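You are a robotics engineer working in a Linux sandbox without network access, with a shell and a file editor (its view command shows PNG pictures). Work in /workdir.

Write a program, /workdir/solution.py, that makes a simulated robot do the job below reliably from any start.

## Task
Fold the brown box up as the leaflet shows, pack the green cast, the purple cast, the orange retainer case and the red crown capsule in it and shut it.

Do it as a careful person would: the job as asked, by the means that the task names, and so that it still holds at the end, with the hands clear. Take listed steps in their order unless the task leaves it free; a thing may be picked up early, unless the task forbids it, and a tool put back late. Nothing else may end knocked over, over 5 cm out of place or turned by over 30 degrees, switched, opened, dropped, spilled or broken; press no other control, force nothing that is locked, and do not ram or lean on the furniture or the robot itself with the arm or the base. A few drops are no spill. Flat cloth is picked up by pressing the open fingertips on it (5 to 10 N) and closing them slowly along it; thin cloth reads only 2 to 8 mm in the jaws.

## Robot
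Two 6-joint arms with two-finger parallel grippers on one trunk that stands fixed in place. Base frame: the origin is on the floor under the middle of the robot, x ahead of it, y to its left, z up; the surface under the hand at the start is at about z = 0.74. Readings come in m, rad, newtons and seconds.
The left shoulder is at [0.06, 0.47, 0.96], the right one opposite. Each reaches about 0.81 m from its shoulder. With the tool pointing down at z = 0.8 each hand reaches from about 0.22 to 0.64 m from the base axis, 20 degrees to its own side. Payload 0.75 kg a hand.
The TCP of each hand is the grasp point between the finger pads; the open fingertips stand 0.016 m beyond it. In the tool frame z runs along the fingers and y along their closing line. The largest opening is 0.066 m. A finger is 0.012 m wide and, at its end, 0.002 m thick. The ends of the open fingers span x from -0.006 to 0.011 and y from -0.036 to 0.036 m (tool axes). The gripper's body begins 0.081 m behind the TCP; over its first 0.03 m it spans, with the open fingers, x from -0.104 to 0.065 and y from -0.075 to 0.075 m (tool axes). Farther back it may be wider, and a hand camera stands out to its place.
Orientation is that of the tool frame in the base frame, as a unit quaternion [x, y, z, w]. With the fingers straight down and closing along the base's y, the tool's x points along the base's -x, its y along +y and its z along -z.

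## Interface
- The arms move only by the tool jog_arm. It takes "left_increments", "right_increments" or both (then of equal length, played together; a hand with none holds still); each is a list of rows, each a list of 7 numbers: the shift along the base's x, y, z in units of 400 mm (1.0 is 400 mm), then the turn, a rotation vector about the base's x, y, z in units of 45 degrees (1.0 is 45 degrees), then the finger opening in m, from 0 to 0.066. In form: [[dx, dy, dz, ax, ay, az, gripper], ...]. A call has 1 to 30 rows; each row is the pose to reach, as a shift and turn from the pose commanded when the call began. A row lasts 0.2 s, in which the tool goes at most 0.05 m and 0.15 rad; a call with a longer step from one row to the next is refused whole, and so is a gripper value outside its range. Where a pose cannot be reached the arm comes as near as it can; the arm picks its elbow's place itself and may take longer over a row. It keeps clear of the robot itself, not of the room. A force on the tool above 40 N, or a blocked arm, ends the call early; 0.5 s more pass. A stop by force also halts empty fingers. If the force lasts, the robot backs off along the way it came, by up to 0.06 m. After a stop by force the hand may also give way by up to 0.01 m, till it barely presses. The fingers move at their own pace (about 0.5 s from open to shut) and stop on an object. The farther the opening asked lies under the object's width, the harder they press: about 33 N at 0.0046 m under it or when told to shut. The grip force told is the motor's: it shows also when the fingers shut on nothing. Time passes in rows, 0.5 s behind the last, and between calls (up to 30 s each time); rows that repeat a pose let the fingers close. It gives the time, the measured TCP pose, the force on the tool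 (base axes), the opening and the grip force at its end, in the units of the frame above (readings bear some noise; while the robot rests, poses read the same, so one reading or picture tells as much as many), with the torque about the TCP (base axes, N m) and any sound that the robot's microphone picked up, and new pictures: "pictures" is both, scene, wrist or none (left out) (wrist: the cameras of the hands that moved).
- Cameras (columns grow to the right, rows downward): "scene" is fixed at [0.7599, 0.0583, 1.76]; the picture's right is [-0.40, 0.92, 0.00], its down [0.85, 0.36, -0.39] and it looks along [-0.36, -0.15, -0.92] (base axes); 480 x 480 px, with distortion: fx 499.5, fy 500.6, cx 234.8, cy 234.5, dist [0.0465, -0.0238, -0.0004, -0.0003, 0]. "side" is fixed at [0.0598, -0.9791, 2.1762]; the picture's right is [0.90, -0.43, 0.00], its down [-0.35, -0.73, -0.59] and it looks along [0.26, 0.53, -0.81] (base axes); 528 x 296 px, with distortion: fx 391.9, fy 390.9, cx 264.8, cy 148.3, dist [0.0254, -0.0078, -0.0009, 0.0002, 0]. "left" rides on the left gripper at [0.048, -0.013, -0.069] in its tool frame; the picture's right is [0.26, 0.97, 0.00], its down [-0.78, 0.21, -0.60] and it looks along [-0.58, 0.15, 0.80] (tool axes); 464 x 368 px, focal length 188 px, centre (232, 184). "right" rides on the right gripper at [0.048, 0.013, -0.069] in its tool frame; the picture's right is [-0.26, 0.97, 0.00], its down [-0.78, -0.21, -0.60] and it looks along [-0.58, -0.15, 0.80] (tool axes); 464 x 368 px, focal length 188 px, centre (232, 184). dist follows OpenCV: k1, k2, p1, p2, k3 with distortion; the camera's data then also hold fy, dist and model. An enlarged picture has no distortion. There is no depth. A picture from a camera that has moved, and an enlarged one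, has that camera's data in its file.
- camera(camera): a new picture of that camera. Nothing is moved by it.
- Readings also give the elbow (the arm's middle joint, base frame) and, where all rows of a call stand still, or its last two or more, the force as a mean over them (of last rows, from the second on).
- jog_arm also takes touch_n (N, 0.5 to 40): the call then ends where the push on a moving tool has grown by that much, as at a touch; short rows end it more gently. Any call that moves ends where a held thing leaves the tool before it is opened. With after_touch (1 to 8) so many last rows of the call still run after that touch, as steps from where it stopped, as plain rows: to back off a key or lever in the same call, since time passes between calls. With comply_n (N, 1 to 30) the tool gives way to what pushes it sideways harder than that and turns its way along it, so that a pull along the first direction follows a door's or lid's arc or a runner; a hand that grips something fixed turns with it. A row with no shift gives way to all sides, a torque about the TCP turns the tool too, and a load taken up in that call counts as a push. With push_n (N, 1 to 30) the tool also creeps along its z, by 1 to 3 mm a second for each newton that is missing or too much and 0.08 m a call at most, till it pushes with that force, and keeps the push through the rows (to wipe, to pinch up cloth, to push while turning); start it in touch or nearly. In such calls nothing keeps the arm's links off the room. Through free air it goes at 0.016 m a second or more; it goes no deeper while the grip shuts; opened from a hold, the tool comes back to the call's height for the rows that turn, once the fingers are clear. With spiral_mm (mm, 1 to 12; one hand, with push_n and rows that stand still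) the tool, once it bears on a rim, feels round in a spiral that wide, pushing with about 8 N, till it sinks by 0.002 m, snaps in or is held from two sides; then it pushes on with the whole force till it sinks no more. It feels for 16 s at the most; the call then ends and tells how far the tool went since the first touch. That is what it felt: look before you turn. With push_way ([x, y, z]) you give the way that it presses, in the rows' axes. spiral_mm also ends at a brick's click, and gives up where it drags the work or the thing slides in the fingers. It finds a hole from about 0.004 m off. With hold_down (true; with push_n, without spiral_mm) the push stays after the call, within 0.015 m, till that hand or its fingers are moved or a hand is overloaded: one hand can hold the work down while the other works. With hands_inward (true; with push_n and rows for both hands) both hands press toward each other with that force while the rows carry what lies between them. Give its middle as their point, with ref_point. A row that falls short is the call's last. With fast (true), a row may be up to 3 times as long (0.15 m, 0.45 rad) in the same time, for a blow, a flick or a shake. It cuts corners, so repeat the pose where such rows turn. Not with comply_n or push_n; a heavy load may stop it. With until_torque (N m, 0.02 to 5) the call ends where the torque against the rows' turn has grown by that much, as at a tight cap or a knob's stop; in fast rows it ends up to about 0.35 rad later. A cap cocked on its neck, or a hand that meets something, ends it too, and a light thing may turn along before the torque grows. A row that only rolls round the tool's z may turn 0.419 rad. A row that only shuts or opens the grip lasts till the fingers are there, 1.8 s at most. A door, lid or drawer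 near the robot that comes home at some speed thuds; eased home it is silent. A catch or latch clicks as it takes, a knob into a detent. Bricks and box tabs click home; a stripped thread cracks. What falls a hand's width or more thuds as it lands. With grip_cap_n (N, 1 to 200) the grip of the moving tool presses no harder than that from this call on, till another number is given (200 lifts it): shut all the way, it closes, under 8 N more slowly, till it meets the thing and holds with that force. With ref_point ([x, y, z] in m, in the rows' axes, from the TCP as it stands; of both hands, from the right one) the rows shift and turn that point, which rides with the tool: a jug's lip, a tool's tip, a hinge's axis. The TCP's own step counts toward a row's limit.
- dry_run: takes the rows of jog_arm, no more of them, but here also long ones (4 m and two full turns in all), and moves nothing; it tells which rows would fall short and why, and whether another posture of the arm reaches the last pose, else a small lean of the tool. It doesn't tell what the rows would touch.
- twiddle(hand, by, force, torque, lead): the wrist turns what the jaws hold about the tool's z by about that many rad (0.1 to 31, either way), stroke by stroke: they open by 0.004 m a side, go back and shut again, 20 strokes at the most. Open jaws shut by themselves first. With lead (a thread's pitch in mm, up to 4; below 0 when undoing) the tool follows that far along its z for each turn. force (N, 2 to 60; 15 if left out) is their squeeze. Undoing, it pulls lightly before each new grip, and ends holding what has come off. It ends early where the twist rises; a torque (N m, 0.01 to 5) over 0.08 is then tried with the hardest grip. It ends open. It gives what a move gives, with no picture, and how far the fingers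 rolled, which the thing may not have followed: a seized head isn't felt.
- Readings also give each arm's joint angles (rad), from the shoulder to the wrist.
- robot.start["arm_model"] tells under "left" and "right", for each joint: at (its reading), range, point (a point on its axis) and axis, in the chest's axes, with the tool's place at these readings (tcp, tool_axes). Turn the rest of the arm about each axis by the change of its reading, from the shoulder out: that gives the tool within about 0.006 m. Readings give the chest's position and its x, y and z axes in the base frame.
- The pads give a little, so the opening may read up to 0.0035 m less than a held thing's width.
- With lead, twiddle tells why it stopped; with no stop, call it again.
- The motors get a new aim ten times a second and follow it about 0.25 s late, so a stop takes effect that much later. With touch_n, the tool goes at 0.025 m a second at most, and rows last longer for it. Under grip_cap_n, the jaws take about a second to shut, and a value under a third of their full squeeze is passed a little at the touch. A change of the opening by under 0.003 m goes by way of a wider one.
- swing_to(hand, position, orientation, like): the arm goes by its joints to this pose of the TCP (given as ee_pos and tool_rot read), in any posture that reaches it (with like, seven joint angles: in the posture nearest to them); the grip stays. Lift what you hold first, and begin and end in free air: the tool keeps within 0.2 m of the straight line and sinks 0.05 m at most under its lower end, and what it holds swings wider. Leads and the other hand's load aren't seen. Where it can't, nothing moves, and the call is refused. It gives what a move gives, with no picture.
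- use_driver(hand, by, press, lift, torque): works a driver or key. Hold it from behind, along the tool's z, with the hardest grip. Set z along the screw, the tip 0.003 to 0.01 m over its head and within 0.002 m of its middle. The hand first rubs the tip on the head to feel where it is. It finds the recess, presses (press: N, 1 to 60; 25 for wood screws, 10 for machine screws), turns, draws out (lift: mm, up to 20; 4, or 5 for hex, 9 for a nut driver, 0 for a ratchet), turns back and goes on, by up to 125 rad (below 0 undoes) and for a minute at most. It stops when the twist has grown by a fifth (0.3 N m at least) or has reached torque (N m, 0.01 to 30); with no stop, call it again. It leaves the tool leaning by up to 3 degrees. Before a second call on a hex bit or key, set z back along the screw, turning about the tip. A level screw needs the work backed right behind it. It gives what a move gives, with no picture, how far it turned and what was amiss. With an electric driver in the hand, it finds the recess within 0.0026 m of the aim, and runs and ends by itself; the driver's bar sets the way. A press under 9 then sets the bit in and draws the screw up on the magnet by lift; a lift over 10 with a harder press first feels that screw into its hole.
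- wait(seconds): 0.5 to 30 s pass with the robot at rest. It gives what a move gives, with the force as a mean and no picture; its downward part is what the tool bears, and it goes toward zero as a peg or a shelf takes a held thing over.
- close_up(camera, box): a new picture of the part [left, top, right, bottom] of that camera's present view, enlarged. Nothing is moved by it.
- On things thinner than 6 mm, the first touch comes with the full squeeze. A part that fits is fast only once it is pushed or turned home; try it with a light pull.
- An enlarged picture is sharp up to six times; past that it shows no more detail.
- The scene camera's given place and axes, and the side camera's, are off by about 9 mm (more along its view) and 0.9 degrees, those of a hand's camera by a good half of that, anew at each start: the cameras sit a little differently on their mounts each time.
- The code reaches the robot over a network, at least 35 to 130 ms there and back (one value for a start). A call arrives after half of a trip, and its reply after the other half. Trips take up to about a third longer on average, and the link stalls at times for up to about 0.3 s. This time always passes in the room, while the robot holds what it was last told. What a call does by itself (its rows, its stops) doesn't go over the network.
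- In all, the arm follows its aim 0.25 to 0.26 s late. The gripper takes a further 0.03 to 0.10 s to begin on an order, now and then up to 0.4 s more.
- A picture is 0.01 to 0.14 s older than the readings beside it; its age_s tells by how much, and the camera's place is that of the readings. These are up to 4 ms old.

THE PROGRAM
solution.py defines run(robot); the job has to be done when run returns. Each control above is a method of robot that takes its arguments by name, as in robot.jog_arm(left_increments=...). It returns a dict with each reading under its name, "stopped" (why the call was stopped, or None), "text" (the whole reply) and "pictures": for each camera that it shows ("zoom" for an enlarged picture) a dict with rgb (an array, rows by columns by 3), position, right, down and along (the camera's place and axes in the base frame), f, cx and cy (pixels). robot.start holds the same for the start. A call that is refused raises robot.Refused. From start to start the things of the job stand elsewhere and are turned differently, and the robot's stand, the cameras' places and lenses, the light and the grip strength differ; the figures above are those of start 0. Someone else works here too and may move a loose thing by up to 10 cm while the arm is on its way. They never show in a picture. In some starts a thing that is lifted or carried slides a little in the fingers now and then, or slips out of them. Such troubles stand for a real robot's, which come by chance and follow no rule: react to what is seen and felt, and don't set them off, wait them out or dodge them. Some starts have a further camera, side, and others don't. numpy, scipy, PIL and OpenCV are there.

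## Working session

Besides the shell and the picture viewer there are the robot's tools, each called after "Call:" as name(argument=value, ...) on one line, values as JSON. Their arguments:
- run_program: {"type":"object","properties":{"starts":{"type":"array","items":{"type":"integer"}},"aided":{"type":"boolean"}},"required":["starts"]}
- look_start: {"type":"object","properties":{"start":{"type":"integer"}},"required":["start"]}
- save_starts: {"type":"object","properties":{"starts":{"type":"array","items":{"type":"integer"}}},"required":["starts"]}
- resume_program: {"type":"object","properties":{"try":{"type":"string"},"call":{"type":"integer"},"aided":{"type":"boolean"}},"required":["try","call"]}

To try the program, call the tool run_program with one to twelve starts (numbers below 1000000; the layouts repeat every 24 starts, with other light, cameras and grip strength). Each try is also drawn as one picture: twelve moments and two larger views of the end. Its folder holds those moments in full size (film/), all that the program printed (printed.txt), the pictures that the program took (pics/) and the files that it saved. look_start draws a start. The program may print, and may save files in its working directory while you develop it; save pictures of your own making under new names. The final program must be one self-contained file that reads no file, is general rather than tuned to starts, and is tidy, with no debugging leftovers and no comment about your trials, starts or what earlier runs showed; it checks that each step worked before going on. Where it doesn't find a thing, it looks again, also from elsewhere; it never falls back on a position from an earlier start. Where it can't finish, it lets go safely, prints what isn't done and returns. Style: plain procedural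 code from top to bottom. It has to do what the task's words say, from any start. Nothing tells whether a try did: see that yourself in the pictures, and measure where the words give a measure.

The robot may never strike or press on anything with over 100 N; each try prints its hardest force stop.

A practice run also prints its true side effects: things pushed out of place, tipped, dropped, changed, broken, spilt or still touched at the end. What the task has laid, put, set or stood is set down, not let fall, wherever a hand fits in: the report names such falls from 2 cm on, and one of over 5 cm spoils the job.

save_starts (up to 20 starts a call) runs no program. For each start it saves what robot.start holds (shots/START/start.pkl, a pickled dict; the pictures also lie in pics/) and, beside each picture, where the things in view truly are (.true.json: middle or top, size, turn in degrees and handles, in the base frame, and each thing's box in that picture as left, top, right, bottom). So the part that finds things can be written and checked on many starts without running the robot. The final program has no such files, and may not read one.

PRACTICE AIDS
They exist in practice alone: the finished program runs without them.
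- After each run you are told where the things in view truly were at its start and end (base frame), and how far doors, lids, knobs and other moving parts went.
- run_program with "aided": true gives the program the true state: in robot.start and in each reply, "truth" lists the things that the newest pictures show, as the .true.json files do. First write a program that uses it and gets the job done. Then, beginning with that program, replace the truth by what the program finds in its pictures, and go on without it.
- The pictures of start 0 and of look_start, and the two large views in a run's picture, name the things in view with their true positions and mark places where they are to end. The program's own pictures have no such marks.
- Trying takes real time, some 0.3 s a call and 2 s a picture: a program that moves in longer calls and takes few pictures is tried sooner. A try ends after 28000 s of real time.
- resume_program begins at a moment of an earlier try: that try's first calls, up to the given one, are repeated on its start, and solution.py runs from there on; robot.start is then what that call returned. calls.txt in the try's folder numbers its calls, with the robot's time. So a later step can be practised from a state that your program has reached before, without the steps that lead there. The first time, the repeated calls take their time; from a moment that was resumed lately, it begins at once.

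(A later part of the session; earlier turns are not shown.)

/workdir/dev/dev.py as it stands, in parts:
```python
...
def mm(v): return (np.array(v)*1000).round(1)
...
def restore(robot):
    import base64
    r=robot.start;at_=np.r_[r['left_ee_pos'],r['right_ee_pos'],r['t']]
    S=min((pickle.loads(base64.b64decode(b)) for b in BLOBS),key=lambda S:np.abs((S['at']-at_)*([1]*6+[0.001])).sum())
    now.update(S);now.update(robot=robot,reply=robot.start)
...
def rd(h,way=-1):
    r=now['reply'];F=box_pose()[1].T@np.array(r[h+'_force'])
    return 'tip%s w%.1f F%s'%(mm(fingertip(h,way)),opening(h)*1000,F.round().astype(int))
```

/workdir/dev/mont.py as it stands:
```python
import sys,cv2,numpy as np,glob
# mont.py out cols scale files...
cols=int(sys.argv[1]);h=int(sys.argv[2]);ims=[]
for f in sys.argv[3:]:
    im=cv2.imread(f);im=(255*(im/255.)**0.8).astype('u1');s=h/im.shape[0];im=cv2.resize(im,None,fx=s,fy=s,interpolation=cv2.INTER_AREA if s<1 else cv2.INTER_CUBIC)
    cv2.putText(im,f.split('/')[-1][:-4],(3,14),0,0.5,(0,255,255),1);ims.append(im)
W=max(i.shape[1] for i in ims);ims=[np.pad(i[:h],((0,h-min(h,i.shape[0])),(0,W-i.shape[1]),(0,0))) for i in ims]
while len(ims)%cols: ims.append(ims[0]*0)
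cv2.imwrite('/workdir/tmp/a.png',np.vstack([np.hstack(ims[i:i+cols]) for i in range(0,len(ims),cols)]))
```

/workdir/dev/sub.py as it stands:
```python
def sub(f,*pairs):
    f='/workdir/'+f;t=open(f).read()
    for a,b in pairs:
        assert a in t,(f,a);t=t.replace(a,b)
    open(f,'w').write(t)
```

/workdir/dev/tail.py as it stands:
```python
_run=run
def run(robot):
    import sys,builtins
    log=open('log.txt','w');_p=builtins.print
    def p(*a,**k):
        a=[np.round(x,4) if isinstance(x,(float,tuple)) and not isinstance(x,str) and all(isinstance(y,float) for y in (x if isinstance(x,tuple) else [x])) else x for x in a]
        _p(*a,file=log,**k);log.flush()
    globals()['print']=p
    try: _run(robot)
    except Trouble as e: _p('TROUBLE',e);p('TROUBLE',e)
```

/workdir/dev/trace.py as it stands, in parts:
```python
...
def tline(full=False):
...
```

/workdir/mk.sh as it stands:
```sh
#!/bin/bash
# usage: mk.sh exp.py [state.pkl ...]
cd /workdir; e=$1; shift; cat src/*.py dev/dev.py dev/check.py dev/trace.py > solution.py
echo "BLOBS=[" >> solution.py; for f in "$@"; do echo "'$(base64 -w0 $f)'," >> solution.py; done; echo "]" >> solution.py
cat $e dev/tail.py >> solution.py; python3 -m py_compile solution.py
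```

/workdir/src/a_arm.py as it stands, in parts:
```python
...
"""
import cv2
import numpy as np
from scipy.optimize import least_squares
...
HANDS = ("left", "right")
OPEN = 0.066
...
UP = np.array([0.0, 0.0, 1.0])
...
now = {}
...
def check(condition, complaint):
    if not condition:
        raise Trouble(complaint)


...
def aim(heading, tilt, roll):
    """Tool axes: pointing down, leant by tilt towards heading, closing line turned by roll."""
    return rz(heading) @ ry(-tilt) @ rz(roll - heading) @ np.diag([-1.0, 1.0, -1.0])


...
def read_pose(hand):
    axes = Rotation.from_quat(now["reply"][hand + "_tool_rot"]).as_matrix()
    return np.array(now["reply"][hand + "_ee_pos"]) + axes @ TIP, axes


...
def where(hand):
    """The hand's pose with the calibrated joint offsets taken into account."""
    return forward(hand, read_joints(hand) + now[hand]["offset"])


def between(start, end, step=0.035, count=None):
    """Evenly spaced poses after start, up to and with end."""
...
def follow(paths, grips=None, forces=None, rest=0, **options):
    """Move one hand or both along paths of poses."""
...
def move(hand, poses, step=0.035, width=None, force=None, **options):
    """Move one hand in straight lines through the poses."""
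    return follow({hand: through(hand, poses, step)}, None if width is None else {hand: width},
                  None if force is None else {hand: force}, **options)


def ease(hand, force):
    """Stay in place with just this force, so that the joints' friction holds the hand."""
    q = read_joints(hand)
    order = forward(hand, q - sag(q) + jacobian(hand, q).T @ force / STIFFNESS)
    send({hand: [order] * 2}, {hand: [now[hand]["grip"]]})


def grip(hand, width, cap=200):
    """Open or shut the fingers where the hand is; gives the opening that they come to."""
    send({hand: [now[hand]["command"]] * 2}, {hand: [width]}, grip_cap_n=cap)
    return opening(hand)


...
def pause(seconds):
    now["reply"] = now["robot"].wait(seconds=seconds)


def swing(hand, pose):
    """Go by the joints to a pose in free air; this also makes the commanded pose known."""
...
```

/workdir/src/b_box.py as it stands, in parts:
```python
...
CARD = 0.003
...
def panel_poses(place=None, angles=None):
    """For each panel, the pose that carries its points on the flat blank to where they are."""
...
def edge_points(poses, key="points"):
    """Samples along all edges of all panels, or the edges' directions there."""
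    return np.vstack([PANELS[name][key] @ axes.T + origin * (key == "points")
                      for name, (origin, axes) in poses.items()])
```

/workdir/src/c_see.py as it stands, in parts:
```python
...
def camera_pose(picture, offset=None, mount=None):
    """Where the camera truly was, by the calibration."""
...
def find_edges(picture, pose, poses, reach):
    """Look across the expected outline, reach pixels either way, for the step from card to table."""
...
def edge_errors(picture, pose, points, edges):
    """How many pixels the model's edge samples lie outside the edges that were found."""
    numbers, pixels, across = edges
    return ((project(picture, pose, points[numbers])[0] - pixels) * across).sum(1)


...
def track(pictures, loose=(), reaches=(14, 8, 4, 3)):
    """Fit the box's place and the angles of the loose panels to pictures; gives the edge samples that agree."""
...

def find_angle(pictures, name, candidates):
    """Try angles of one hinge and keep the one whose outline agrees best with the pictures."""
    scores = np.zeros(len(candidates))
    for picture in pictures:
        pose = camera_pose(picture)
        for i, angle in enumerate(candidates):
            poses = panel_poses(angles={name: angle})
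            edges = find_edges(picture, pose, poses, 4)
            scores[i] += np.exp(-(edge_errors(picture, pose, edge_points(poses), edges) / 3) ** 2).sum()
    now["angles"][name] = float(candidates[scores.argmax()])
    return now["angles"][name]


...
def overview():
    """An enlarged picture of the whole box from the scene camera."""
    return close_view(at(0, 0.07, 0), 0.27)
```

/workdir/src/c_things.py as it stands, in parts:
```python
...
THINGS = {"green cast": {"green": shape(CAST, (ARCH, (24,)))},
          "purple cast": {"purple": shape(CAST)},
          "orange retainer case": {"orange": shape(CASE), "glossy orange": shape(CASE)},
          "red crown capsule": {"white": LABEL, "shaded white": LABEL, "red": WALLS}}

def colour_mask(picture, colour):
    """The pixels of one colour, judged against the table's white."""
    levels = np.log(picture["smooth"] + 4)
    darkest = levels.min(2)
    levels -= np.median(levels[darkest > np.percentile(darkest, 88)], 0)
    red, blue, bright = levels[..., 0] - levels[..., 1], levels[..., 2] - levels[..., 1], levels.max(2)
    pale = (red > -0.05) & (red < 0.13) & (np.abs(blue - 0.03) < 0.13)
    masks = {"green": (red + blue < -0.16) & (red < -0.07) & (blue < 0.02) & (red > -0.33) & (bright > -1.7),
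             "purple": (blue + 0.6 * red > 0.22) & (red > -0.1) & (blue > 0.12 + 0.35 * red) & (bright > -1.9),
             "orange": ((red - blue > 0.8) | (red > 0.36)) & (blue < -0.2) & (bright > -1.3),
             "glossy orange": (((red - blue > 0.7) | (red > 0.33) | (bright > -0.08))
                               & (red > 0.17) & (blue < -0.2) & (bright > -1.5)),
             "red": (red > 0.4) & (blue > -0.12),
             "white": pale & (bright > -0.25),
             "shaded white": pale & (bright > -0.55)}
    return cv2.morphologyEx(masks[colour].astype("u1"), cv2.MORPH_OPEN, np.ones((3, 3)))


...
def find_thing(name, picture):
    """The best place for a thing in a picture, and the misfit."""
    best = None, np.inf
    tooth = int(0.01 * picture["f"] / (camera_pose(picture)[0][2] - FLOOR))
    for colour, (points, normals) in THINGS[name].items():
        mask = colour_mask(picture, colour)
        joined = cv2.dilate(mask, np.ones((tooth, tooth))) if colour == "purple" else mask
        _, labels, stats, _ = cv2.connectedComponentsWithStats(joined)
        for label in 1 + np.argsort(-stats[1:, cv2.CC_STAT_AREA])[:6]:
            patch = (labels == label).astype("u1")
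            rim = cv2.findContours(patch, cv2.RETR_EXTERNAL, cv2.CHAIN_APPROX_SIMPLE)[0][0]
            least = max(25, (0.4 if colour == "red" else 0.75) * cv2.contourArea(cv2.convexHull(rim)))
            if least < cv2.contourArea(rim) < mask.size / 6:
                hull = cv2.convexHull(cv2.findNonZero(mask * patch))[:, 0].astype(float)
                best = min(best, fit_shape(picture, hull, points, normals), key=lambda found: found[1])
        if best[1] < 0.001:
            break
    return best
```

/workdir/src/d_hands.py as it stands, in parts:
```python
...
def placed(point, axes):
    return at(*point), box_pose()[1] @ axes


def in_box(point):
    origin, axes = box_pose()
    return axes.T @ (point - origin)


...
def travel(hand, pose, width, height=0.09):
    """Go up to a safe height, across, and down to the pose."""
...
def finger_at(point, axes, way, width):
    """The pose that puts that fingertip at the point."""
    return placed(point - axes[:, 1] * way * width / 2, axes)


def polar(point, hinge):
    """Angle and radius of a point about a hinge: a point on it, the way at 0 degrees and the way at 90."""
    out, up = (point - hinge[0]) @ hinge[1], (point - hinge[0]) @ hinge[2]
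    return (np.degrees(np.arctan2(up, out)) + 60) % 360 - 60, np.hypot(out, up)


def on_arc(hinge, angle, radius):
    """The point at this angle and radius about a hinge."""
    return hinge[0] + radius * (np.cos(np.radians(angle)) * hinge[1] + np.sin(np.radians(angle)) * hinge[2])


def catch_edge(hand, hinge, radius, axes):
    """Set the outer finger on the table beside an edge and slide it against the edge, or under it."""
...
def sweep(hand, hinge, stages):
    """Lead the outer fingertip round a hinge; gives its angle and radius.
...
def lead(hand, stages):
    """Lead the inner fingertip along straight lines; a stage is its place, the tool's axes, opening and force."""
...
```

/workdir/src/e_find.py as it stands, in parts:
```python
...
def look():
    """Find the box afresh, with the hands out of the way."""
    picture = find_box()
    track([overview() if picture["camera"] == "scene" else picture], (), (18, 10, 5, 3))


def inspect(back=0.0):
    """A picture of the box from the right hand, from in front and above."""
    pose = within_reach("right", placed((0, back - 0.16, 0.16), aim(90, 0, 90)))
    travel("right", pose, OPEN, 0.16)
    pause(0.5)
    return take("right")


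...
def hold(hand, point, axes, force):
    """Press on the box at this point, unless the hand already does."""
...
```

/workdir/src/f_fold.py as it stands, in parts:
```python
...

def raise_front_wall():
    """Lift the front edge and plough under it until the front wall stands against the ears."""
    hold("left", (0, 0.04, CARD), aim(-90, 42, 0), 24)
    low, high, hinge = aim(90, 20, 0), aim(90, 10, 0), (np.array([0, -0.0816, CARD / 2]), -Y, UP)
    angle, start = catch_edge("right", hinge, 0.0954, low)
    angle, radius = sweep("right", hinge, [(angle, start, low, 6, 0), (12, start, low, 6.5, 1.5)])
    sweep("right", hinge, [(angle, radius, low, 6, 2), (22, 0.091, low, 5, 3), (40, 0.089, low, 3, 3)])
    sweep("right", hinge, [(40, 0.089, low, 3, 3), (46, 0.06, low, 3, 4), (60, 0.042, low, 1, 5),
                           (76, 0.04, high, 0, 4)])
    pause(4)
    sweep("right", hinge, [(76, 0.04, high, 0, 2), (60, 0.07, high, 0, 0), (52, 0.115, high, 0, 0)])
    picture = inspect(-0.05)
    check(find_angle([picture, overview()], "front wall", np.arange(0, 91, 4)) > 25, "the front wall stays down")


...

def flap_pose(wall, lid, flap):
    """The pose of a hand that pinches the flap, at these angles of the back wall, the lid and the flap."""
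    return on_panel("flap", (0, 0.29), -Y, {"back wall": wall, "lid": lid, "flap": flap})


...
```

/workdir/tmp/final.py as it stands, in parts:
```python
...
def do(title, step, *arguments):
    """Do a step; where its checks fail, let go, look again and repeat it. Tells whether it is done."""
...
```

View /workdir/tmp/a.png

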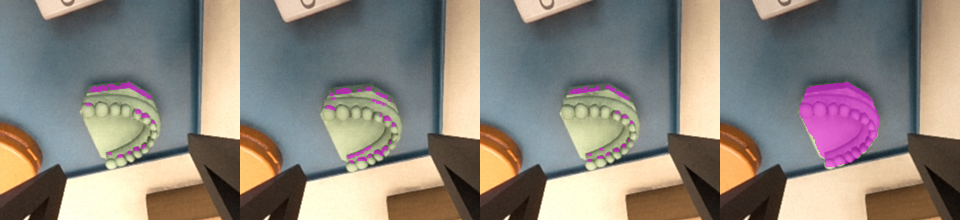

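```bash
cd /workdir && nproc && PYTHONPATH=dev python3 - <<'E'
from sub import sub
sub('src/c_things.py',
('''def colour_mask(picture, colour):
    """The pixels of one colour, judged against the table's white."""
    levels = np.log(picture["smooth"] + 4)
    darkest = levels.min(2)
    levels -= np.median(levels[darkest > np.percentile(darkest, 88)], 0)
''','''def whites(picture):
    """The table's colour; where that is overexposed, also the colour of its shaded parts."""
    pixels = picture["smooth"].reshape(-1, 3)
    white = np.median(pixels[pixels.min(1) >= np.percentile(pixels.min(1), 88)], 0)
    if white.max() < 248:
        return [white]
    pixels = pixels[pixels.max(1) < 248]
    return [white, np.median(pixels[pixels.min(1) >= np.percentile(pixels.min(1), 96)], 0)]


def colour_mask(picture, colour, white):
    """The pixels of one colour, judged against a white."""
    levels = np.log((picture["smooth"] + 4) / (white + 4))
'''),
('''    for colour, (points, normals) in THINGS[name].items():
        mask = colour_mask(picture, colour)
''','''    for white, (colour, (points, normals)) in itertools.product(whites(picture), THINGS[name].items()):
        mask = colour_mask(picture, colour, white)
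'''))
sub('src/a_arm.py',('import cv2\n','import itertools\n\nimport cv2\n'))
E
cat > tmp/m.py <<'E'
import os;os.environ['OMP_NUM_THREADS']='1';os.environ['OPENBLAS_NUM_THREADS']='1'
import sys,pickle,json,glob,numpy as np,cv2,multiprocessing as mp
cv2.setNumThreads(1)
def mk(d):
    G={};exec(''.join(open(f).read() for f in sorted(glob.glob(d+'/*.py'))),G)
    G['now'].update(pickle.load(open('runs/057_start125/state_350.pkl','rb')));G['forget_calibration']();return G
GS=[mk('bak/src_056'),mk('src')]
def load(G,f,cam):
    d=json.load(open(f[:-3]+'json'));d['rgb']=cv2.imread(f)[...,::-1].copy()
    class R:
        def camera(camera): return {'pictures':{camera:d}}
    G['now']['robot']=R;return G['take'](cam)
def work(f):
    p=load(GS[1],f,'right');w=GS[1]['whites'](p)
    if len(w)<2: return f,w,None
    return f,w,[[G['find_thing'](n,p) for n in G['THINGS']] for G in GS]
fs=[]
for r in sorted(glob.glob('runs/049_*')+glob.glob('runs/05[67]_*')):
    a=sorted(glob.glob(r+'/pics/*_right.png'));fs+=[f for f in a if int(f.split('/')[-1][:3])>330]
R=mp.Pool(os.cpu_count()).map(work,fs)
print(len(R),'pictures',sum(r[2] is not None for r in R),'clipped')
for f,w,r in R:
    if r is None: continue
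    out=[]
    for n,a,b in zip('GPOR',*r):
        if abs(min(a[1],0.0035)-min(b[1],0.0035))>0.0004 or (b[1]<0.0035 and a[1]<0.0035 and np.abs(a[0][:2]-b[0][:2]).max()>0.002):
            out.append('%s %.1f->%.1f %s'%(n,a[1]*1000,b[1]*1000,np.round(b[0][:2],2) if b[0] is not None else ''))
    if out: print(f[14:18]+f[-13:-10],w[1].round().astype(int),*out)
E
time python3 tmp/m.py
```

```text
2
508 pictures 105 clipped
100/384 [245 216 187] G 3.7->3.1 [0.35 0.01]
100/401 [245 217 189] G 3.3->2.8 [0.34 0.02]
102/427 [241 229 215] P 7.0->1.8 [0.42 0.  ]
112/363 [238 213 176] G inf->0.7 [ 0.52 -0.31]
112/392 [242 217 182] G 2.9->2.5 [0.37 0.02]
112/407 [228 199 162] G inf->1.1 [0.35 0.02] P 2.2->1.5 [0.42 0.02]
112/427 [239 212 176] G 1.6->0.7 [0.35 0.02] P 2.4->1.6 [0.43 0.01]
112/447 [244 219 184] P 1.6->1.2 [0.42 0.02]
113/400 [246 205 169] R 6.8->2.6 [0.41 0.01]
116/390 [241 222 193] G 2.8->1.8 [0.35 0.01] P 3.2->2.8 [0.42 0.  ]
116/398 [242 222 192] P 3.1->2.2 [ 0.42 -0.01]
116/410 [241 220 188] G 5.9->2.8 [0.35 0.01]
116/429 [246 226 197] P 4.0->2.5 [ 0.42 -0.  ]
121/412 [246 237 216] G 3.5->2.9 [0.35 0.01]
123/365 [235 220 194] G 1.9->1.3 [ 0.36 -0.23]
123/397 [241 218 191] G 2.2->1.5 [0.36 0.04]
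123/405 [241 220 190] G 8.8->1.9 [0.38 0.04] P 3.1->1.3 [0.46 0.03]
123/417 [243 220 191] G 9.0->1.8 [0.37 0.04] P 4.3->2.3 [0.44 0.03]
123/437 [244 223 198] P 3.0->1.3 [0.44 0.03] R 1.8->1.0 [ 0.44 -0.04]
125/384 [237 214 188] G 10.1->0.5 [ 0.46 -0.23]
125/394 [242 216 187] G 9.9->0.6 [ 0.46 -0.23]
125/404 [237 213 187] G 10.3->0.6 [ 0.46 -0.23]
125/447 [237 209 172] G inf->0.8 [0.35 0.  ] P 2.8->1.8 [ 0.42 -0.  ]
125/467 [243 219 189] G 6.1->2.9 [0.35 0.01]
125/487 [231 200 173] P 5.2->2.4 [ 0.42 -0.  ]
125/518 [238 211 178] R 12.8->3.1 [ 0.63 -0.24]
126/395 [244 227 205] G 3.6->2.2 [0.34 0.03]
126/407 [246 229 207] G 1.4->1.1 [0.34 0.02] P 2.0->1.5 [0.42 0.01]
126/427 [242 224 203] G 1.7->1.1 [0.34 0.02] P 2.8->2.3 [0.42 0.02]
126/435 [245 228 208] P 3.1->1.9 [0.42 0.03]
126/447 [241 222 200] P 2.7->1.2 [0.42 0.02]
128/418 [247 240 219] G 7.8->1.6 [0.49 0.25]
130/496 [243 221 190] P 3.3->2.7 [0.42 0.01]
133/369 [243 223 191] G 4.0->2.5 [0.31 0.04]
133/381 [238 216 182] R 3.7->2.2 [0.62 0.01]
133/389 [247 229 200] G 1.4->1.3 [0.32 0.01]
133/401 [240 219 185] G 1.7->1.1 [0.34 0.  ] P 3.2->2.2 [0.42 0.01]
134/407 [234 223 204] P 1.5->1.0 [0.42 0.02]
134/459 [246 242 226] P 1.3->0.6 [0.43 0.03]
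real	1m14.169s
user	2m21.648s
sys	0m1.607s
```

```bash
cd /workdir && python3 dev/mont.py 3 330 runs/057_start128/pics/418_right.png runs/057_start133/pics/381_right.png runs/057_start134/pics/$(ls runs/057_start134/pics | grep right.png | awk -F_ '$1>412' | head -1); ls runs/057_start134/pics | grep right.png | awk -F_ '$1>330' | tr '\n' ' '; cat dev/dev.py | grep -n -A14 "def restore"; cat tmp/e.py
```

```text
371_right.png 375_right.png 387_right.png 391_right.png 395_right.png 407_right.png 411_right.png 414_right.png 417_right.png 423_right.png 427_right.png 439_right.png 443_right.png 447_right.png 459_right.png 490_right.png 44:def restore(robot):
45-    import base64
46-    r=robot.start;at_=np.r_[r['left_ee_pos'],r['right_ee_pos'],r['t']]
47-    S=min((pickle.loads(base64.b64decode(b)) for b in BLOBS),key=lambda S:np.abs((S['at']-at_)*([1]*6+[0.001])).sum())
48-    now.update(S);now.update(robot=robot,reply=robot.start)
49-def bx(R): return box_pose()[1]@R
50-def fp(P,R,side,w=OPEN): return (P-side*R[:,1]*w/2,R)
51-def rd(h,way=-1):
52-    r=now['reply'];F=box_pose()[1].T@np.array(r[h+'_force'])
53-    return 'tip%s w%.1f F%s'%(mm(fingertip(h,way)),opening(h)*1000,F.round().astype(int))
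CHECK[0]=False
```

View /workdir/tmp/a.png

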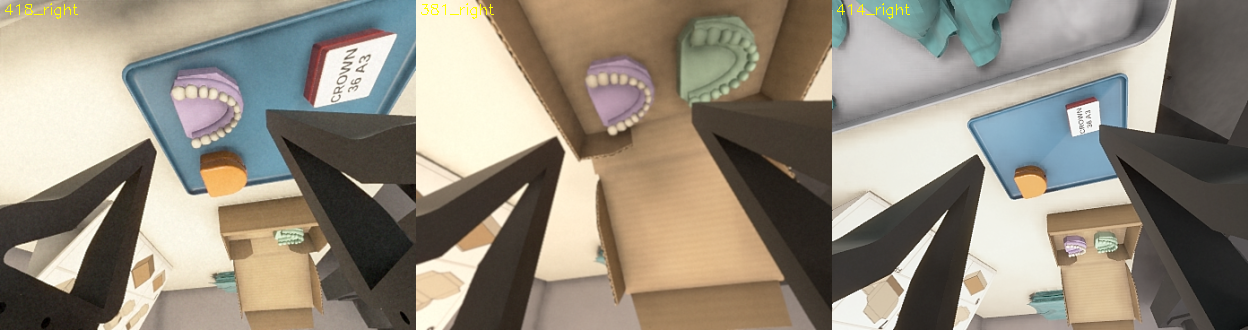

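```bash
cd /workdir && PYTHONPATH=dev python3 - <<'E'
from sub import sub
sub('src/c_see.py',
('''def find_angle(pictures, name, candidates):
    """Try angles of one hinge and keep the one whose outline agrees best with the pictures."""
    scores = np.zeros(len(candidates))
    for picture in pictures:
        pose = camera_pose(picture)
        for i, angle in enumerate(candidates):
            poses = panel_poses(angles={name: angle})
            edges = find_edges(picture, pose, poses, 4)
            scores[i] += np.exp(-(edge_errors(picture, pose, edge_points(poses), edges) / 3) ** 2).sum()
    now["angles"][name] = float(candidates[scores.argmax()])
    return now["angles"][name]
''','''def find_angles(pictures, candidates):
    """Try sets of hinge angles and keep the one whose outline agrees best with the pictures."""
    scores = np.zeros(len(candidates))
    for picture in pictures:
        pose = camera_pose(picture)
        for i, angles in enumerate(candidates):
            poses = panel_poses(angles=angles)
            edges = find_edges(picture, pose, poses, 4)
            scores[i] += np.exp(-(edge_errors(picture, pose, edge_points(poses), edges) / 3) ** 2).sum()
    now["angles"].update(candidates[scores.argmax()])


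def find_angle(pictures, name, candidates):
    """The best of these angles for one hinge."""
    find_angles(pictures, [{name: float(angle)} for angle in candidates])
    return now["angles"][name]
'''))
s=open('src/f_fold.py').read()
a=s.index('def raise_front_wall');b=s.index('def flap_pose')
s=s[:a]+'''FRONT_HINGE = (np.array([0, -0.0816, CARD / 2]), -Y, UP)

# The way of the finger that rolls the inner wall over the upright front wall, in degrees, millimetres and newtons:
# the inner wall's bend, the finger's y and z, the hand's tilt and opening, and the forces onward and down.
ROLL = [(-17, -92, 88, 24, 56, 1, 0), (8, -75, 87, 24, 56, 6, 3), (33, -61, 79, 24, 56, 4, 6),
        (65, -50, 64, 24, 56, 1, 7), (81, -48, 55, 22, 42, 0, 7), (100, -48, 44, 14, 39, 0, 10),
        (122, -48, 30, 8, 38, 0, 9), (139, -51, 17, 2, 35, 0, 6), (148, -56, 11, 2, 30, 0, 3)]


def raise_front_wall():
    """Lift the front edge and plough under it until the front wall stands against the ears."""
    hold("left", (0, 0.04, CARD), aim(-90, 42, 0), 24)
    low, high, hinge = aim(90, 20, 0), aim(90, 10, 0), FRONT_HINGE
    angle, start = catch_edge("right", hinge, 0.0954, low)
    angle, radius = sweep("right", hinge, [(angle, start, low, 6, 0), (12, start, low, 6.5, 1.5)])
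    sweep("right", hinge, [(angle, radius, low, 6, 2), (22, 0.091, low, 5, 3), (40, 0.089, low, 3, 3)])
    sweep("right", hinge, [(40, 0.089, low, 3, 3), (46, 0.06, low, 3, 4), (60, 0.042, low, 1, 5),
                           (76, 0.04, high, 0, 4)])
    pause(4)
    sweep("right", hinge, [(76, 0.04, high, 0, 2), (60, 0.07, high, 0, 0), (52, 0.115, high, 0, 0)])
    picture = inspect(-0.05)
    check(find_angle([picture, overview()], "front wall", np.arange(0, 91, 4)) > 25, "the front wall stays down")


def roll_stages():
    """The stages of the roll: from behind the walls as they stand, and on from the bend that they already have."""
    wall, bent = now["angles"]["front wall"], 2 * now["angles"].get("inner wall", 0)
    stages = [(np.array([0, y, z]) / 1000, aim(90, tilt, 0), width / 1000, np.array([0, onward, -down]))
              for angle, y, z, tilt, width, onward, down in ROLL if angle > min(bent, 120) - 25]
    angle, radius = polar(stages[0][0], FRONT_HINGE)
    width = stages[0][2] if bent > 90 else 0.0
    return [(on_arc(FRONT_HINGE, max(8, angle + wall - 93), radius + gap), aim(90, 24, 0), width, np.zeros(3))
            for gap in (0.02, 0)] + stages


def seat_tabs():
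    """Pinch the inner wall against the front wall and rock both down; tells whether the tabs have clicked."""
    move("right", [placed((0, -0.078, 0.012), aim(90, 4, 0))], 0.003, width=0.0, rest=2)
    point, clicks = in_box(where("right")[0]), now["reply"]["text"].count("click")
    for force, tilt, cap in ((16, -5, 20), (22, 4, 20), (22, -5, 20), (28, 4, 26), (28, -5, 26), (28, 4, 14)):
        if clicks >= 2:
            break
        follow({"right": between(where("right"), placed(point, aim(90, tilt, 0)), count=4)},
               forces={"right": -force * UP}, rest=1, grip_cap_n=cap)
        clicks += now["reply"]["text"].count("click")
    ease("right", -5 * UP)
    return clicks > 0


def roll_inner_wall():
    """Push the inner wall over the ears and down, until its tabs sit in their slots."""
    if now["angles"]["front wall"] + now["angles"].get("inner wall", 0) < 20:
        raise_front_wall()
    hold("left", (0, 0.04, CARD), aim(-90, 42, 0), 24)
    stages = roll_stages()
    point, axes, width, _ = stages[0]
    travel("right", finger_at(point, axes, 1, width), width, 0.11)
    lead("right", stages)
    if not seat_tabs():
        look()
        find_angles([overview(), inspect(-0.05)], [{"front wall": wall, "wall top": half, "inner wall": half}
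                                                   for wall in range(0, 91, 5) for half in range(0, 91, 10)])
        check(now["angles"]["front wall"] > 80 and now["angles"]["inner wall"] > 80, "the tabs are not in their slots")
    now["angles"].update({"front wall": 90, "wall top": 85, "inner wall": 95,
                          "far front ear": 90, "near front ear": 90})
    look()


'''+s[b:]
open('src/f_fold.py','w').write(s)
E
awk 'length>120' src/*.py
cat > tmp/e3.py <<'E'
MODE='a'
_rs=roll_stages;N=[0]
def roll_stages():
    s=_rs();N[0]+=1
    print('   angles',{k:now['angles'].get(k) for k in ('front wall','inner wall')},[mm(x[0][1:]).round().tolist() for x in s[:3]])
    if N[0]==1 and MODE=='a':
        s=[(np.array([0,-0.168,0.054]),*s[0][1:]),(np.array([0,-0.12,0.066]),s[0][1],0.03,s[0][3])]+s[2:]
    return s
_st=seat_tabs
def seat_tabs():
    if N[0]==1 and MODE=='b': grip('right',0.0);return False
    r=_st();print('   seat',r,tline(True));return r
def run(robot):
    restore(robot)
    now['box']=np.array([0.385,0.035,0.0])
    now['angles']={'far side':89,'near side':89,'far front ear':84,'near front ear':84,'far back ear':-22,'near back ear':-22,'front wall':32}
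    for h in HANDS: now[h].update(command=read_pose(h),sure=False,press=0,grip=OPEN)
    now['left'].update(grip=0.0,press=24)
    look()
    hold("left", (0, 0.04, CARD), aim(-90, 42, 0), 24)
    print(find_angle([inspect(-0.05), overview()], "front wall", np.arange(0, 91, 4)),tline(True))
    do('roll the inner wall over',roll_inner_wall)
E
./mk.sh tmp/e3.py runs/057_start129/state_218.pkl
```

```text
(no output)
```

Call:
resume_program(try="057_start129", call=218, aided=true)

```text
start 129: the program ran to its end; ended at 571 s after 37 calls; force stops 1, the hardest at 43 N; side effects: none; picture: runs/059_start129/film.png
truly, at the start (base frame, m): brown box middle [0.432, 0.002, 0.741], turned -16.0 degrees; green cast middle [0.5, -0.329, 0.758], turned 88.0 degrees; brown box inside top [0.433, 0.004, 0.743], turned -16.0 degrees; purple cast middle [0.4, -0.242, 0.758], turned 88.0 degrees; orange retainer case middle [0.397, -0.328, 0.757], turned 88.0 degrees; red crown capsule middle [0.501, -0.24, 0.755], turned 88.0 degrees; brown box left side middle [0.323, 0.034, 0.741], turned to 0.0 degrees (shut 90.0, open 0.0); brown box left front ear middle [0.293, -0.069, 0.741], turned to -0.0 degrees (shut 90.0, open 0.0); dispatch tray middle [0.449, -0.285, 0.746], turned 88.0 degrees; teal t-shirt middle [0.336, -0.55, 0.785], its own corners (two of the hem, then the upper outer ends) [[0.38, -0.414, 0.746], [0.354, -0.55, 0.745], [0.259, -0.464, 0.747], [0.415, -0.48, 0.745]], the middle of its top edge [0.327, -0.69, 0.753], 13% lying open; grey laundry basket middle [0.465, -0.55, 0.765], turned -90.0 degrees; teal t-shirt middle [0.586, -0.55, 0.785], its own corners (two of the hem, then the upper outer ends) [[0.61, -0.41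, 0.746], [0.604, -0.548, 0.745], [0.498, -0.476, 0.747], [0.654, -0.471, 0.745]], the middle of its top edge [0.596, -0.69, 0.753], 13% lying open; brown box front wall middle [0.403, -0.098, 0.741], turned to -0.0 degrees (shut 90.0, open 0.0); brown box left back ear middle [0.352, 0.133, 0.741], turned to 0.0 degrees (shut 90.0, open 0.0); brown box wall top middle [0.396, -0.123, 0.741], turned to -0.0 degrees (shut 90.0, open 0.0); brown box inner wall middle [0.389, -0.147, 0.741], turned to 0.0 degrees (shut 90.0, open 0.0)
truly, at the end (base frame, m): brown box middle [0.38, 0.034, 0.741], turned -2.0 degrees; green cast middle [0.5, -0.329, 0.758], turned 88.0 degrees; brown box inside top [0.38, 0.036, 0.743], turned -2.0 degrees; purple cast middle [0.4, -0.242, 0.758], turned 88.0 degrees; orange retainer case middle [0.397, -0.328, 0.757], turned 88.0 degrees; red crown capsule middle [0.501, -0.24, 0.755], turned 88.0 degrees; teal t-shirt middle [0.336, -0.55, 0.785], its own corners (two of the hem, then the upper outer ends) [[0.38, -0.414, 0.746], [0.354, -0.55, 0.745], [0.259, -0.464, 0.747], [0.415, -0.48, 0.745]], the middle of its top edge [0.327, -0.69, 0.753], 13% lying open; folded teal t-shirt middle [0.402, 0.503, 0.769], turned -89.0 degrees; folded teal t-shirt middle [0.407, 0.507, 0.749], turned -91.0 degrees; brown box lid flap middle [0.39, 0.332, 0.742], turned to 0.4 degrees (shut 90.0, open 0.0); brown box left lid wing middle [0.282, 0.244, 0.742], turned to 0.4 degrees (shut 90.0, open 0.0); brown box lid middle [0.387, 0.237, 0.742], turned to -0.2 degrees (shut 90.0, open 0.0); dispatch tray middle [0.449, -0.285, 0.746], turned 88.0 degrees; grey laundry basket middle [0.465, -0.55, 0.765], turned -90.0 degrees; brown box left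 back ear middle [0.282, 0.139, 0.764], turned to -23.4 degrees (shut 90.0, open 0.0); brown box right lid wing middle [0.491, 0.237, 0.742], turned to 1.1 degrees (shut 90.0, open 0.0)
truly, parts that move: brown box left side turns from 90 (shut) to 0 (open) degrees: 0 at the start, -0.2 to 150.9 on the way, 90.1 at the end; brown box left front ear turns from 90 (shut) to 0 (open) degrees: -0 at the start, -45.3 to 138.3 on the way, 89.6 at the end; brown box front wall turns from 90 (shut) to 0 (open) degrees: -0 at the start, -0.1 to 90.5 on the way, 89.5 at the end; brown box left back ear turns from 90 (shut) to 0 (open) degrees: 0 at the start, -45.2 to 0.1 on the way, -23.4 at the end; brown box wall top turns from 90 (shut) to 0 (open) degrees: -0 at the start, -0 to 97.6 on the way, 79.4 at the end; brown box inner wall turns from 90 (shut) to 0 (open) degrees: 0 at the start, 0 to 109.4 on the way, 99.5 at the end; brown box left lid wing turns from 90 (shut) to 0 (open) degrees: 0 at the start, 0 to 0.5 on the way, 0.4 at the end; brown box lid flap turns from 90 (shut) to 0 (open) degrees: 0 at the start, 0 to 0.6 on the way, 0.4 at the end
```

```bash
cd /workdir; ls runs | tail -4; cat runs/059_start129/log.txt
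```

```text
057_start133
057_start134
057_start135
059_start129
   look  (390.4 33.2 -35.6) d(-10 -0 0.0) nbe=-23
   refine   d(-11 -0 0.0) fs=85 fbe=-24 ns=85 ffe=82 fw=40 nfe=82
   find_angle front wall 40  
40.0 d(-11 -0 0.0)
## roll the inner wall over
   angles {'front wall': 40.0, 'inner wall': None} [[-174.0, 55.0], [-157.0, 45.0], [-92.0, 88.0]]
   lead right True  d(-11 1 0.0) iw=52 fw=88 wt=98 ffe=90 nfe=90 fs=90 ns=90
   >> heard: click, click
   seat True d(-11 1 0.0) iw=101 fw=90 wt=80
   look  (389.8 33.7 -35.1) d(-10 0 0.0)
  => True d(-10 0 0.0)
MARK 08 t 570.8
```

```bash
cd /workdir && cat > tmp/m2.py <<'E'
import sys,pickle,json,glob,numpy as np,cv2,time
G={};exec(''.join(open(f).read() for f in sorted(glob.glob('src/*.py'))),G);now=G['now']
now.update(pickle.load(open('runs/057_start129/state_218.pkl','rb')))
def load(f,cam):
    d=json.load(open(f[:-3]+'json'));d['rgb']=cv2.imread(f)[...,::-1].copy()
    class R:
        def camera(camera): return {'pictures':{camera:d}}
    now['robot']=R;return G['take'](cam)
P='runs/057_start129/pics/'
now['box']=np.array([0.389,0.033,-0.03])
now['angles']={'far side':89,'near side':89,'far front ear':-22,'near front ear':-22,'far back ear':-22,'near back ear':-22}
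for n,a in (('214',{}),('218',{}),('240',{'far front ear':84,'near front ear':84}),('255',{'front wall':40}),('276',{'front wall':10,'wall top':16,'inner wall':38})):
    now['angles'].update(a);p=load(P+n+'_zoom.png','scene');r=G['track']([p],(),(10,5,3));print(n,(now['box']*[1000,1000,57.3]).round(1),sum(r.values()))
t=time.time();G['find_angles']([p],[{"front wall": wall, "wall top": half, "inner wall": half} for wall in range(0, 91, 5) for half in range(0, 91, 10)]);print(now['angles'],time.time()-t)
print({k:(np.degrees(now[k]['mount'][3:]).round(1),(now[k]['mount'][:3]*1000).round()) for k in ('left','right','scene')})
E
python3 tmp/m2.py; sed -n '/^def calibrate/,/^def find_angles/p' src/c_see.py | head -48
```

```text
214 [387.9  26.5  -2.2] 373
218 [387.9  26.5  -2.2] 339
240 [387.6  26.8  -2.4] 266
255 [389.8  33.2  -2.2] 213
276 [395.6  31.5  -2.6] 65
{'far side': 89, 'near side': 89, 'far front ear': 84, 'near front ear': 84, 'far back ear': -22, 'near back ear': -22, 'front wall': 70, 'wall top': 20, 'inner wall': 20} 7.5212907791137695
{'left': (array([-0.2, -0.1,  0. ]), array([ 7., -4., -4.])), 'right': (array([-0. , -0.6,  0.4]), array([2., 4., 1.])), 'scene': (array([ 0.3, -0.9, -0.5]), array([ 9., -8., 14.]))}
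def calibrate(pictures, tips, reaches):
    """Fit the blank's place, the joints' offsets and the cameras' mounts to pictures of the flat blank."""
    cameras = sorted({picture["camera"] for picture in pictures})
    leeway = np.concatenate([[0.05, 0.05, 0.1]] + [
        [0.02, 0.012, 0.012, 0.05, 0.03, 0.03] + [0.004] * 3 + [0.007] * 3 if camera in HANDS
        else [1e-4] * 6 + [0.008] * 3 + [0.012] * 3 for camera in cameras])
    x = np.concatenate([now["box"]] + [np.r_[now[c]["offset"], now[c]["mount"]] for c in cameras])
    usual = np.r_[now["box"], np.zeros(len(x) - 3)]

    def pose_of(picture, x):
        part = x[3 + 12 * cameras.index(picture["camera"]):]
        return camera_pose(picture, part[:6], part[6:12])

    def errors(x, edges):
        points = edge_points(panel_poses(x[:3]))
        result = [edge_errors(picture, pose_of(picture, x), points, found) for picture, found in zip(pictures, edges)]
        for hand, (picture, pixels) in tips.items():
            mount, (lens, lens_axes) = x[9 + 12 * cameras.index(hand):], now[hand]["lens"]
            seen = project(picture, (lens + mount[:3], turn(mount[3:6]) @ lens_axes), FINGER_CORNERS)[0]
            result += [(seen - pixels).ravel() / 2] * 40
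        return np.concatenate(result + [(x - usual) / leeway * 0.3] * 20)

    for reach in reaches:
        edges = [find_edges(picture, pose_of(picture, x), panel_poses(x[:3]), reach) for picture in pictures]
        fit = least_squares(errors, x, loss="cauchy", f_scale=reach / 4, x_scale=leeway, args=(edges,), max_nfev=12)
        x = fit.x
    now["box"] = x[:3].copy()
    for i, camera in enumerate(cameras):
        now[camera]["offset"], now[camera]["mount"] = x[3 + 12 * i:9 + 12 * i], x[9 + 12 * i:15 + 12 * i]
    counts = [len(found[0]) for found in edges]
    return [(np.abs(part) < 1.2).sum() for part in np.split(fit.fun, np.cumsum(counts))[:-1]]


def track(pictures, loose=(), reaches=(14, 8, 4, 3)):
    """Fit the box's place and the angles of the loose panels to pictures; gives the edge samples that agree."""
    cameras = [camera_pose(picture) for picture in pictures]
    x = usual = np.r_[now["box"], [now["angles"].get(name, 0) for name in loose]]
    leeway = np.array([0.01, 0.01, 0.05] + [15] * len(loose))

    def errors(x, edges):
        points = edge_points(panel_poses(x[:3], dict(zip(loose, x[3:]))))
        return np.concatenate([edge_errors(picture, pose, points, found)
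                               for picture, pose, found in zip(pictures, cameras, edges)] + [(x - usual) / leeway])

    for reach in reaches:
        poses = panel_poses(x[:3], dict(zip(loose, x[3:])))
        edges = [find_edges(picture, pose, poses, reach) for picture, pose in zip(pictures, cameras)]
        fit = least_squares(errors, x, loss="cauchy", f_scale=reach / 3, x_scale=leeway, args=(edges,), max_nfev=10)
```

```bash
cd /workdir && PYTHONPATH=dev python3 - <<'E'
from sub import sub
sub('src/f_fold.py',
('''    picture = inspect(-0.05)
    check(find_angle([picture, overview()], "front wall", np.arange(0, 91, 4)) > 25, "the front wall stays down")
''','''    pictures = [inspect(-0.05), overview()]
    check(find_angle(pictures, "front wall", np.arange(0, 91, 4)) > 25, "the front wall stays down")
    track(pictures[1:], ("front wall",), (10, 5, 3))
'''))
sub('tmp/e3.py',("""    do('roll the inner""","""    now['box'][1]-=STALE
    do('roll the inner"""),("MODE='a'","MODE='a';STALE=0.008"))
E
sed -i 's/^MODE=.*/MODE="a";STALE=0.008/' tmp/e3.py; ./mk.sh tmp/e3.py runs/057_start129/state_218.pkl
```

```text
(no output)
```

Call:
resume_program(try="057_start129", call=218, aided=true)

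```text
start 129: the program ran to its end; ended at 571 s after 37 calls; force stops 0; side effects: none; picture: runs/060_start129/film.png
truly, at the start (base frame, m): brown box middle [0.432, 0.002, 0.741], turned -16.0 degrees; green cast middle [0.5, -0.329, 0.758], turned 88.0 degrees; brown box inside top [0.433, 0.004, 0.743], turned -16.0 degrees; purple cast middle [0.4, -0.242, 0.758], turned 88.0 degrees; orange retainer case middle [0.397, -0.328, 0.757], turned 88.0 degrees; red crown capsule middle [0.501, -0.24, 0.755], turned 88.0 degrees; brown box left side middle [0.323, 0.034, 0.741], turned to 0.0 degrees (shut 90.0, open 0.0); brown box left front ear middle [0.293, -0.069, 0.741], turned to -0.0 degrees (shut 90.0, open 0.0); dispatch tray middle [0.449, -0.285, 0.746], turned 88.0 degrees; teal t-shirt middle [0.336, -0.55, 0.785], its own corners (two of the hem, then the upper outer ends) [[0.38, -0.414, 0.746], [0.354, -0.55, 0.745], [0.259, -0.464, 0.747], [0.415, -0.48, 0.745]], the middle of its top edge [0.327, -0.69, 0.753], 13% lying open; grey laundry basket middle [0.465, -0.55, 0.765], turned -90.0 degrees; teal t-shirt middle [0.586, -0.55, 0.785], its own corners (two of the hem, then the upper outer ends) [[0.61, -0.41, 0.746], [0.604, -0.548, 0.745], [0.498, -0.476, 0.747], [0.654, -0.471, 0.745]], the middle of its top edge [0.596, -0.69, 0.753], 13% lying open; brown box front wall middle [0.403, -0.098, 0.741], turned to -0.0 degrees (shut 90.0, open 0.0); brown box left back ear middle [0.352, 0.133, 0.741], turned to 0.0 degrees (shut 90.0, open 0.0); brown box wall top middle [0.396, -0.123, 0.741], turned to -0.0 degrees (shut 90.0, open 0.0); brown box inner wall middle [0.389, -0.147, 0.741], turned to 0.0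 degrees (shut 90.0, open 0.0)
truly, at the end (base frame, m): brown box middle [0.38, 0.033, 0.741], turned -2.0 degrees; green cast middle [0.5, -0.329, 0.758], turned 88.0 degrees; brown box inside top [0.38, 0.035, 0.743], turned -2.0 degrees; purple cast middle [0.4, -0.242, 0.758], turned 88.0 degrees; orange retainer case middle [0.397, -0.328, 0.757], turned 88.0 degrees; red crown capsule middle [0.501, -0.24, 0.755], turned 88.0 degrees; teal t-shirt middle [0.336, -0.55, 0.785], its own corners (two of the hem, then the upper outer ends) [[0.38, -0.414, 0.746], [0.354, -0.55, 0.745], [0.259, -0.464, 0.747], [0.415, -0.48, 0.745]], the middle of its top edge [0.327, -0.69, 0.753], 13% lying open; folded teal t-shirt middle [0.402, 0.503, 0.769], turned -89.0 degrees; folded teal t-shirt middle [0.407, 0.507, 0.749], turned -91.0 degrees; brown box lid flap middle [0.39, 0.331, 0.742], turned to 0.4 degrees (shut 90.0, open 0.0); brown box left lid wing middle [0.283, 0.243, 0.742], turned to 0.4 degrees (shut 90.0, open 0.0); brown box lid middle [0.387, 0.236, 0.742], turned to -0.4 degrees (shut 90.0, open 0.0); dispatch tray middle [0.449, -0.285, 0.746], turned 88.0 degrees; grey laundry basket middle [0.465, -0.55, 0.765], turned -90.0 degrees; brown box left back ear middle [0.282, 0.138, 0.764], turned to -23.4 degrees (shut 90.0, open 0.0); brown box right lid wing middle [0.491, 0.236, 0.742], turned to 1.1 degrees (shut 90.0, open 0.0)
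truly, parts that move: brown box left side turns from 90 (shut) to 0 (open) degrees: 0 at the start, 0 to 90.2 on the way, 90.1 at the end; brown box left front ear turns from 90 (shut) to 0 (open) degrees: -0 at the start, -0 to 95.1 on the way, 89.6 at the end; brown box front wall turns from 90 (shut) to 0 (open) degrees: -0 at the start, -0 to 90.9 on the way, 89.5 at the end; brown box left back ear turns from 90 (shut) to 0 (open) degrees: 0 at the start, -23.4 to 0 on the way, -23.4 at the end; brown box wall top turns from 90 (shut) to 0 (open) degrees: -0 at the start, -0 to 97.5 on the way, 79.7 at the end; brown box inner wall turns from 90 (shut) to 0 (open) degrees: 0 at the start, 0 to 109.7 on the way, 99.2 at the end; brown box back wall turns from 90 (shut) to 0 (open) degrees: -0 at the start, -0 to 0.4 on the way, 0.3 at the end; brown box right side turns from 90 (shut) to 0 (open) degrees: 85.2 at the start, 84.1 to 90.2 on the way, 90.1 at the end
```

```bash
cd /workdir && cat $(ls -d runs/*_start129 | tail -1)/log.txt
```

```text
   look  (390.4 33.2 -35.6) d(-10 -0 0.0) nbe=-23
   refine   d(-10 -0 0.0) fs=85 fbe=-24 ns=85 ffe=82 fw=40 nfe=82
   find_angle front wall 40  
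40.0 d(-10 -0 0.0)
## roll the inner wall over
   angles {'front wall': 40.0, 'inner wall': None} [[-174.0, 55.0], [-157.0, 45.0], [-92.0, 88.0]]
   lead right True  d(-10 9 0.0) fw=89 iw=60 wt=98 ffe=90 nfe=90 fs=90 ns=90
   >> heard: click, click
   seat True d(-11 8 0.0) iw=100 fw=90 wt=80
   look  (389.4 32.8 -36.7) d(-9 0 0.1)
  => True d(-9 0 0.1)
MARK 08 t 570.7
```

```bash
cd /workdir && cat > tmp/e4.py <<'E'
MODE='a';BOX=[0.3876,0.0268,np.radians(-2.4)]
_rs=roll_stages;N=[0]
def roll_stages():
    s=_rs();N[0]+=1
    print('   angles',{k:now['angles'].get(k) for k in ('front wall','inner wall')},[mm(x[0][1:]).round().tolist() for x in s[:3]])
    if N[0]==1 and MODE=='a':
        s=[(np.array([0,-0.168,0.052]),*s[0][1:]),(np.array([0,-0.12,0.066]),s[0][1],0.03,s[0][3])]+s[2:]
    return s
_st=seat_tabs
def seat_tabs():
    if N[0]==1 and MODE=='b': grip('right',0.0);return False
    r=_st();print('   seat',r,tline(True));return r
def run(robot):
    restore(robot)
    now['box']=np.array(BOX)
    now['angles']={'far side':89,'near side':89,'far front ear':84,'near front ear':84,'far back ear':-22,'near back ear':-22,'front wall':40}
    for h in HANDS: now[h].update(command=read_pose(h),sure=False,press=0,grip=OPEN)
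    now['left'].update(grip=0.0,press=24)
    pause(0.5);print(rd('left'),tline(True))
    swing('right',read_pose('right'))
    do('roll the inner wall over',roll_inner_wall)
E
./mk.sh tmp/e4.py runs/057_start129/state_218.pkl
```

```text
(no output)
```

Call:
resume_program(try="057_start129", call=218, aided=true)

```text
start 129: the program ran to its end; ended at 684 s after 86 calls; force stops 1, the hardest at 40 N; side effects: none; picture: runs/061_start129/film.png
truly, at the start (base frame, m): brown box middle [0.432, 0.002, 0.741], turned -16.0 degrees; green cast middle [0.5, -0.329, 0.758], turned 88.0 degrees; brown box inside top [0.433, 0.004, 0.743], turned -16.0 degrees; purple cast middle [0.4, -0.242, 0.758], turned 88.0 degrees; orange retainer case middle [0.397, -0.328, 0.757], turned 88.0 degrees; red crown capsule middle [0.501, -0.24, 0.755], turned 88.0 degrees; brown box left side middle [0.323, 0.034, 0.741], turned to 0.0 degrees (shut 90.0, open 0.0); brown box left front ear middle [0.293, -0.069, 0.741], turned to -0.0 degrees (shut 90.0, open 0.0); dispatch tray middle [0.449, -0.285, 0.746], turned 88.0 degrees; teal t-shirt middle [0.336, -0.55, 0.785], its own corners (two of the hem, then the upper outer ends) [[0.38, -0.414, 0.746], [0.354, -0.55, 0.745], [0.259, -0.464, 0.747], [0.415, -0.48, 0.745]], the middle of its top edge [0.327, -0.69, 0.753], 13% lying open; grey laundry basket middle [0.465, -0.55, 0.765], turned -90.0 degrees; teal t-shirt middle [0.586, -0.55, 0.785], its own corners (two of the hem, then the upper outer ends) [[0.61, -0.41, 0.746], [0.604, -0.548, 0.745], [0.498, -0.476, 0.747], [0.654, -0.471, 0.745]], the middle of its top edge [0.596, -0.69, 0.753], 13% lying open; brown box front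 wall middle [0.403, -0.098, 0.741], turned to -0.0 degrees (shut 90.0, open 0.0); brown box left back ear middle [0.352, 0.133, 0.741], turned to 0.0 degrees (shut 90.0, open 0.0); brown box wall top middle [0.396, -0.123, 0.741], turned to -0.0 degrees (shut 90.0, open 0.0); brown box inner wall middle [0.389, -0.147, 0.741], turned to 0.0 degrees (shut 90.0, open 0.0)
truly, at the end (base frame, m): brown box middle [0.396, 0.096, 0.741], turned -2.0 degrees; green cast middle [0.5, -0.329, 0.758], turned 88.0 degrees; brown box inside top [0.397, 0.098, 0.743], turned -2.0 degrees; purple cast middle [0.4, -0.242, 0.758], turned 88.0 degrees; orange retainer case middle [0.397, -0.328, 0.757], turned 88.0 degrees; red crown capsule middle [0.501, -0.24, 0.755], turned 88.0 degrees; brown box wall top middle [0.393, -0.013, 0.781], turned to 30.5 degrees (shut 90.0, open 0.0); brown box inner wall middle [0.394, 0.006, 0.794], turned to 69.3 degrees (shut 90.0, open 0.0); brown box right side middle [0.489, 0.094, 0.764], turned to 87.1 degrees (shut 90.0, open 0.0); brown box front wall middle [0.394, 0.001, 0.759], turned to 52.0 degrees (shut 90.0, open 0.0); brown box back wall middle [0.399, 0.201, 0.742], turned to 0.1 degrees (shut 90.0, open 0.0); brown box right back ear middle [0.502, 0.195, 0.763], turned to -24.2 degrees (shut 90.0, open 0.0); brown box right front ear middle [0.458, 0.014, 0.765], turned to 85.1 degrees (shut 90.0, open 0.0); brown box left front ear middle [0.33, 0.018, 0.765], turned to 85.0 degrees (shut 90.0, open 0.0); brown box left side middle [0.304, 0.099, 0.764], turned to 87.0 degrees (shut 90.0, open 0.0); brown box left back ear middle [0.297, 0.201, 0.763], turned to -23.3 degrees (shut 90.0, open 0.0)
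truly, parts that move: brown box left side turns from 90 (shut) to 0 (open) degrees: 0 at the start, 0 to 88.3 on the way, 87 at the end; brown box left front ear turns from 90 (shut) to 0 (open) degrees: -0 at the start, -0 to 102.2 on the way, 85 at the end; brown box front wall turns from 90 (shut) to 0 (open) degrees: -0 at the start, -0.3 to 90.6 on the way, 52 at the end; brown box left back ear turns from 90 (shut) to 0 (open) degrees: 0 at the start, -23.4 to 0 on the way, -23.3 at the end; brown box wall top turns from 90 (shut) to 0 (open) degrees: -0 at the start, -1.6 to 59.1 on the way, 30.5 at the end; brown box inner wall turns from 90 (shut) to 0 (open) degrees: 0 at the start, -1.3 to 122.8 on the way, 69.3 at the end; brown box back wall turns from 90 (shut) to 0 (open) degrees: -0 at the start, -1.5 to 4.3 on the way, 0.1 at the end; brown box right side turns from 90 (shut) to 0 (open) degrees: 85.2 at the start, 84.1 to 88.3 on the way, 87.1 at the end
```

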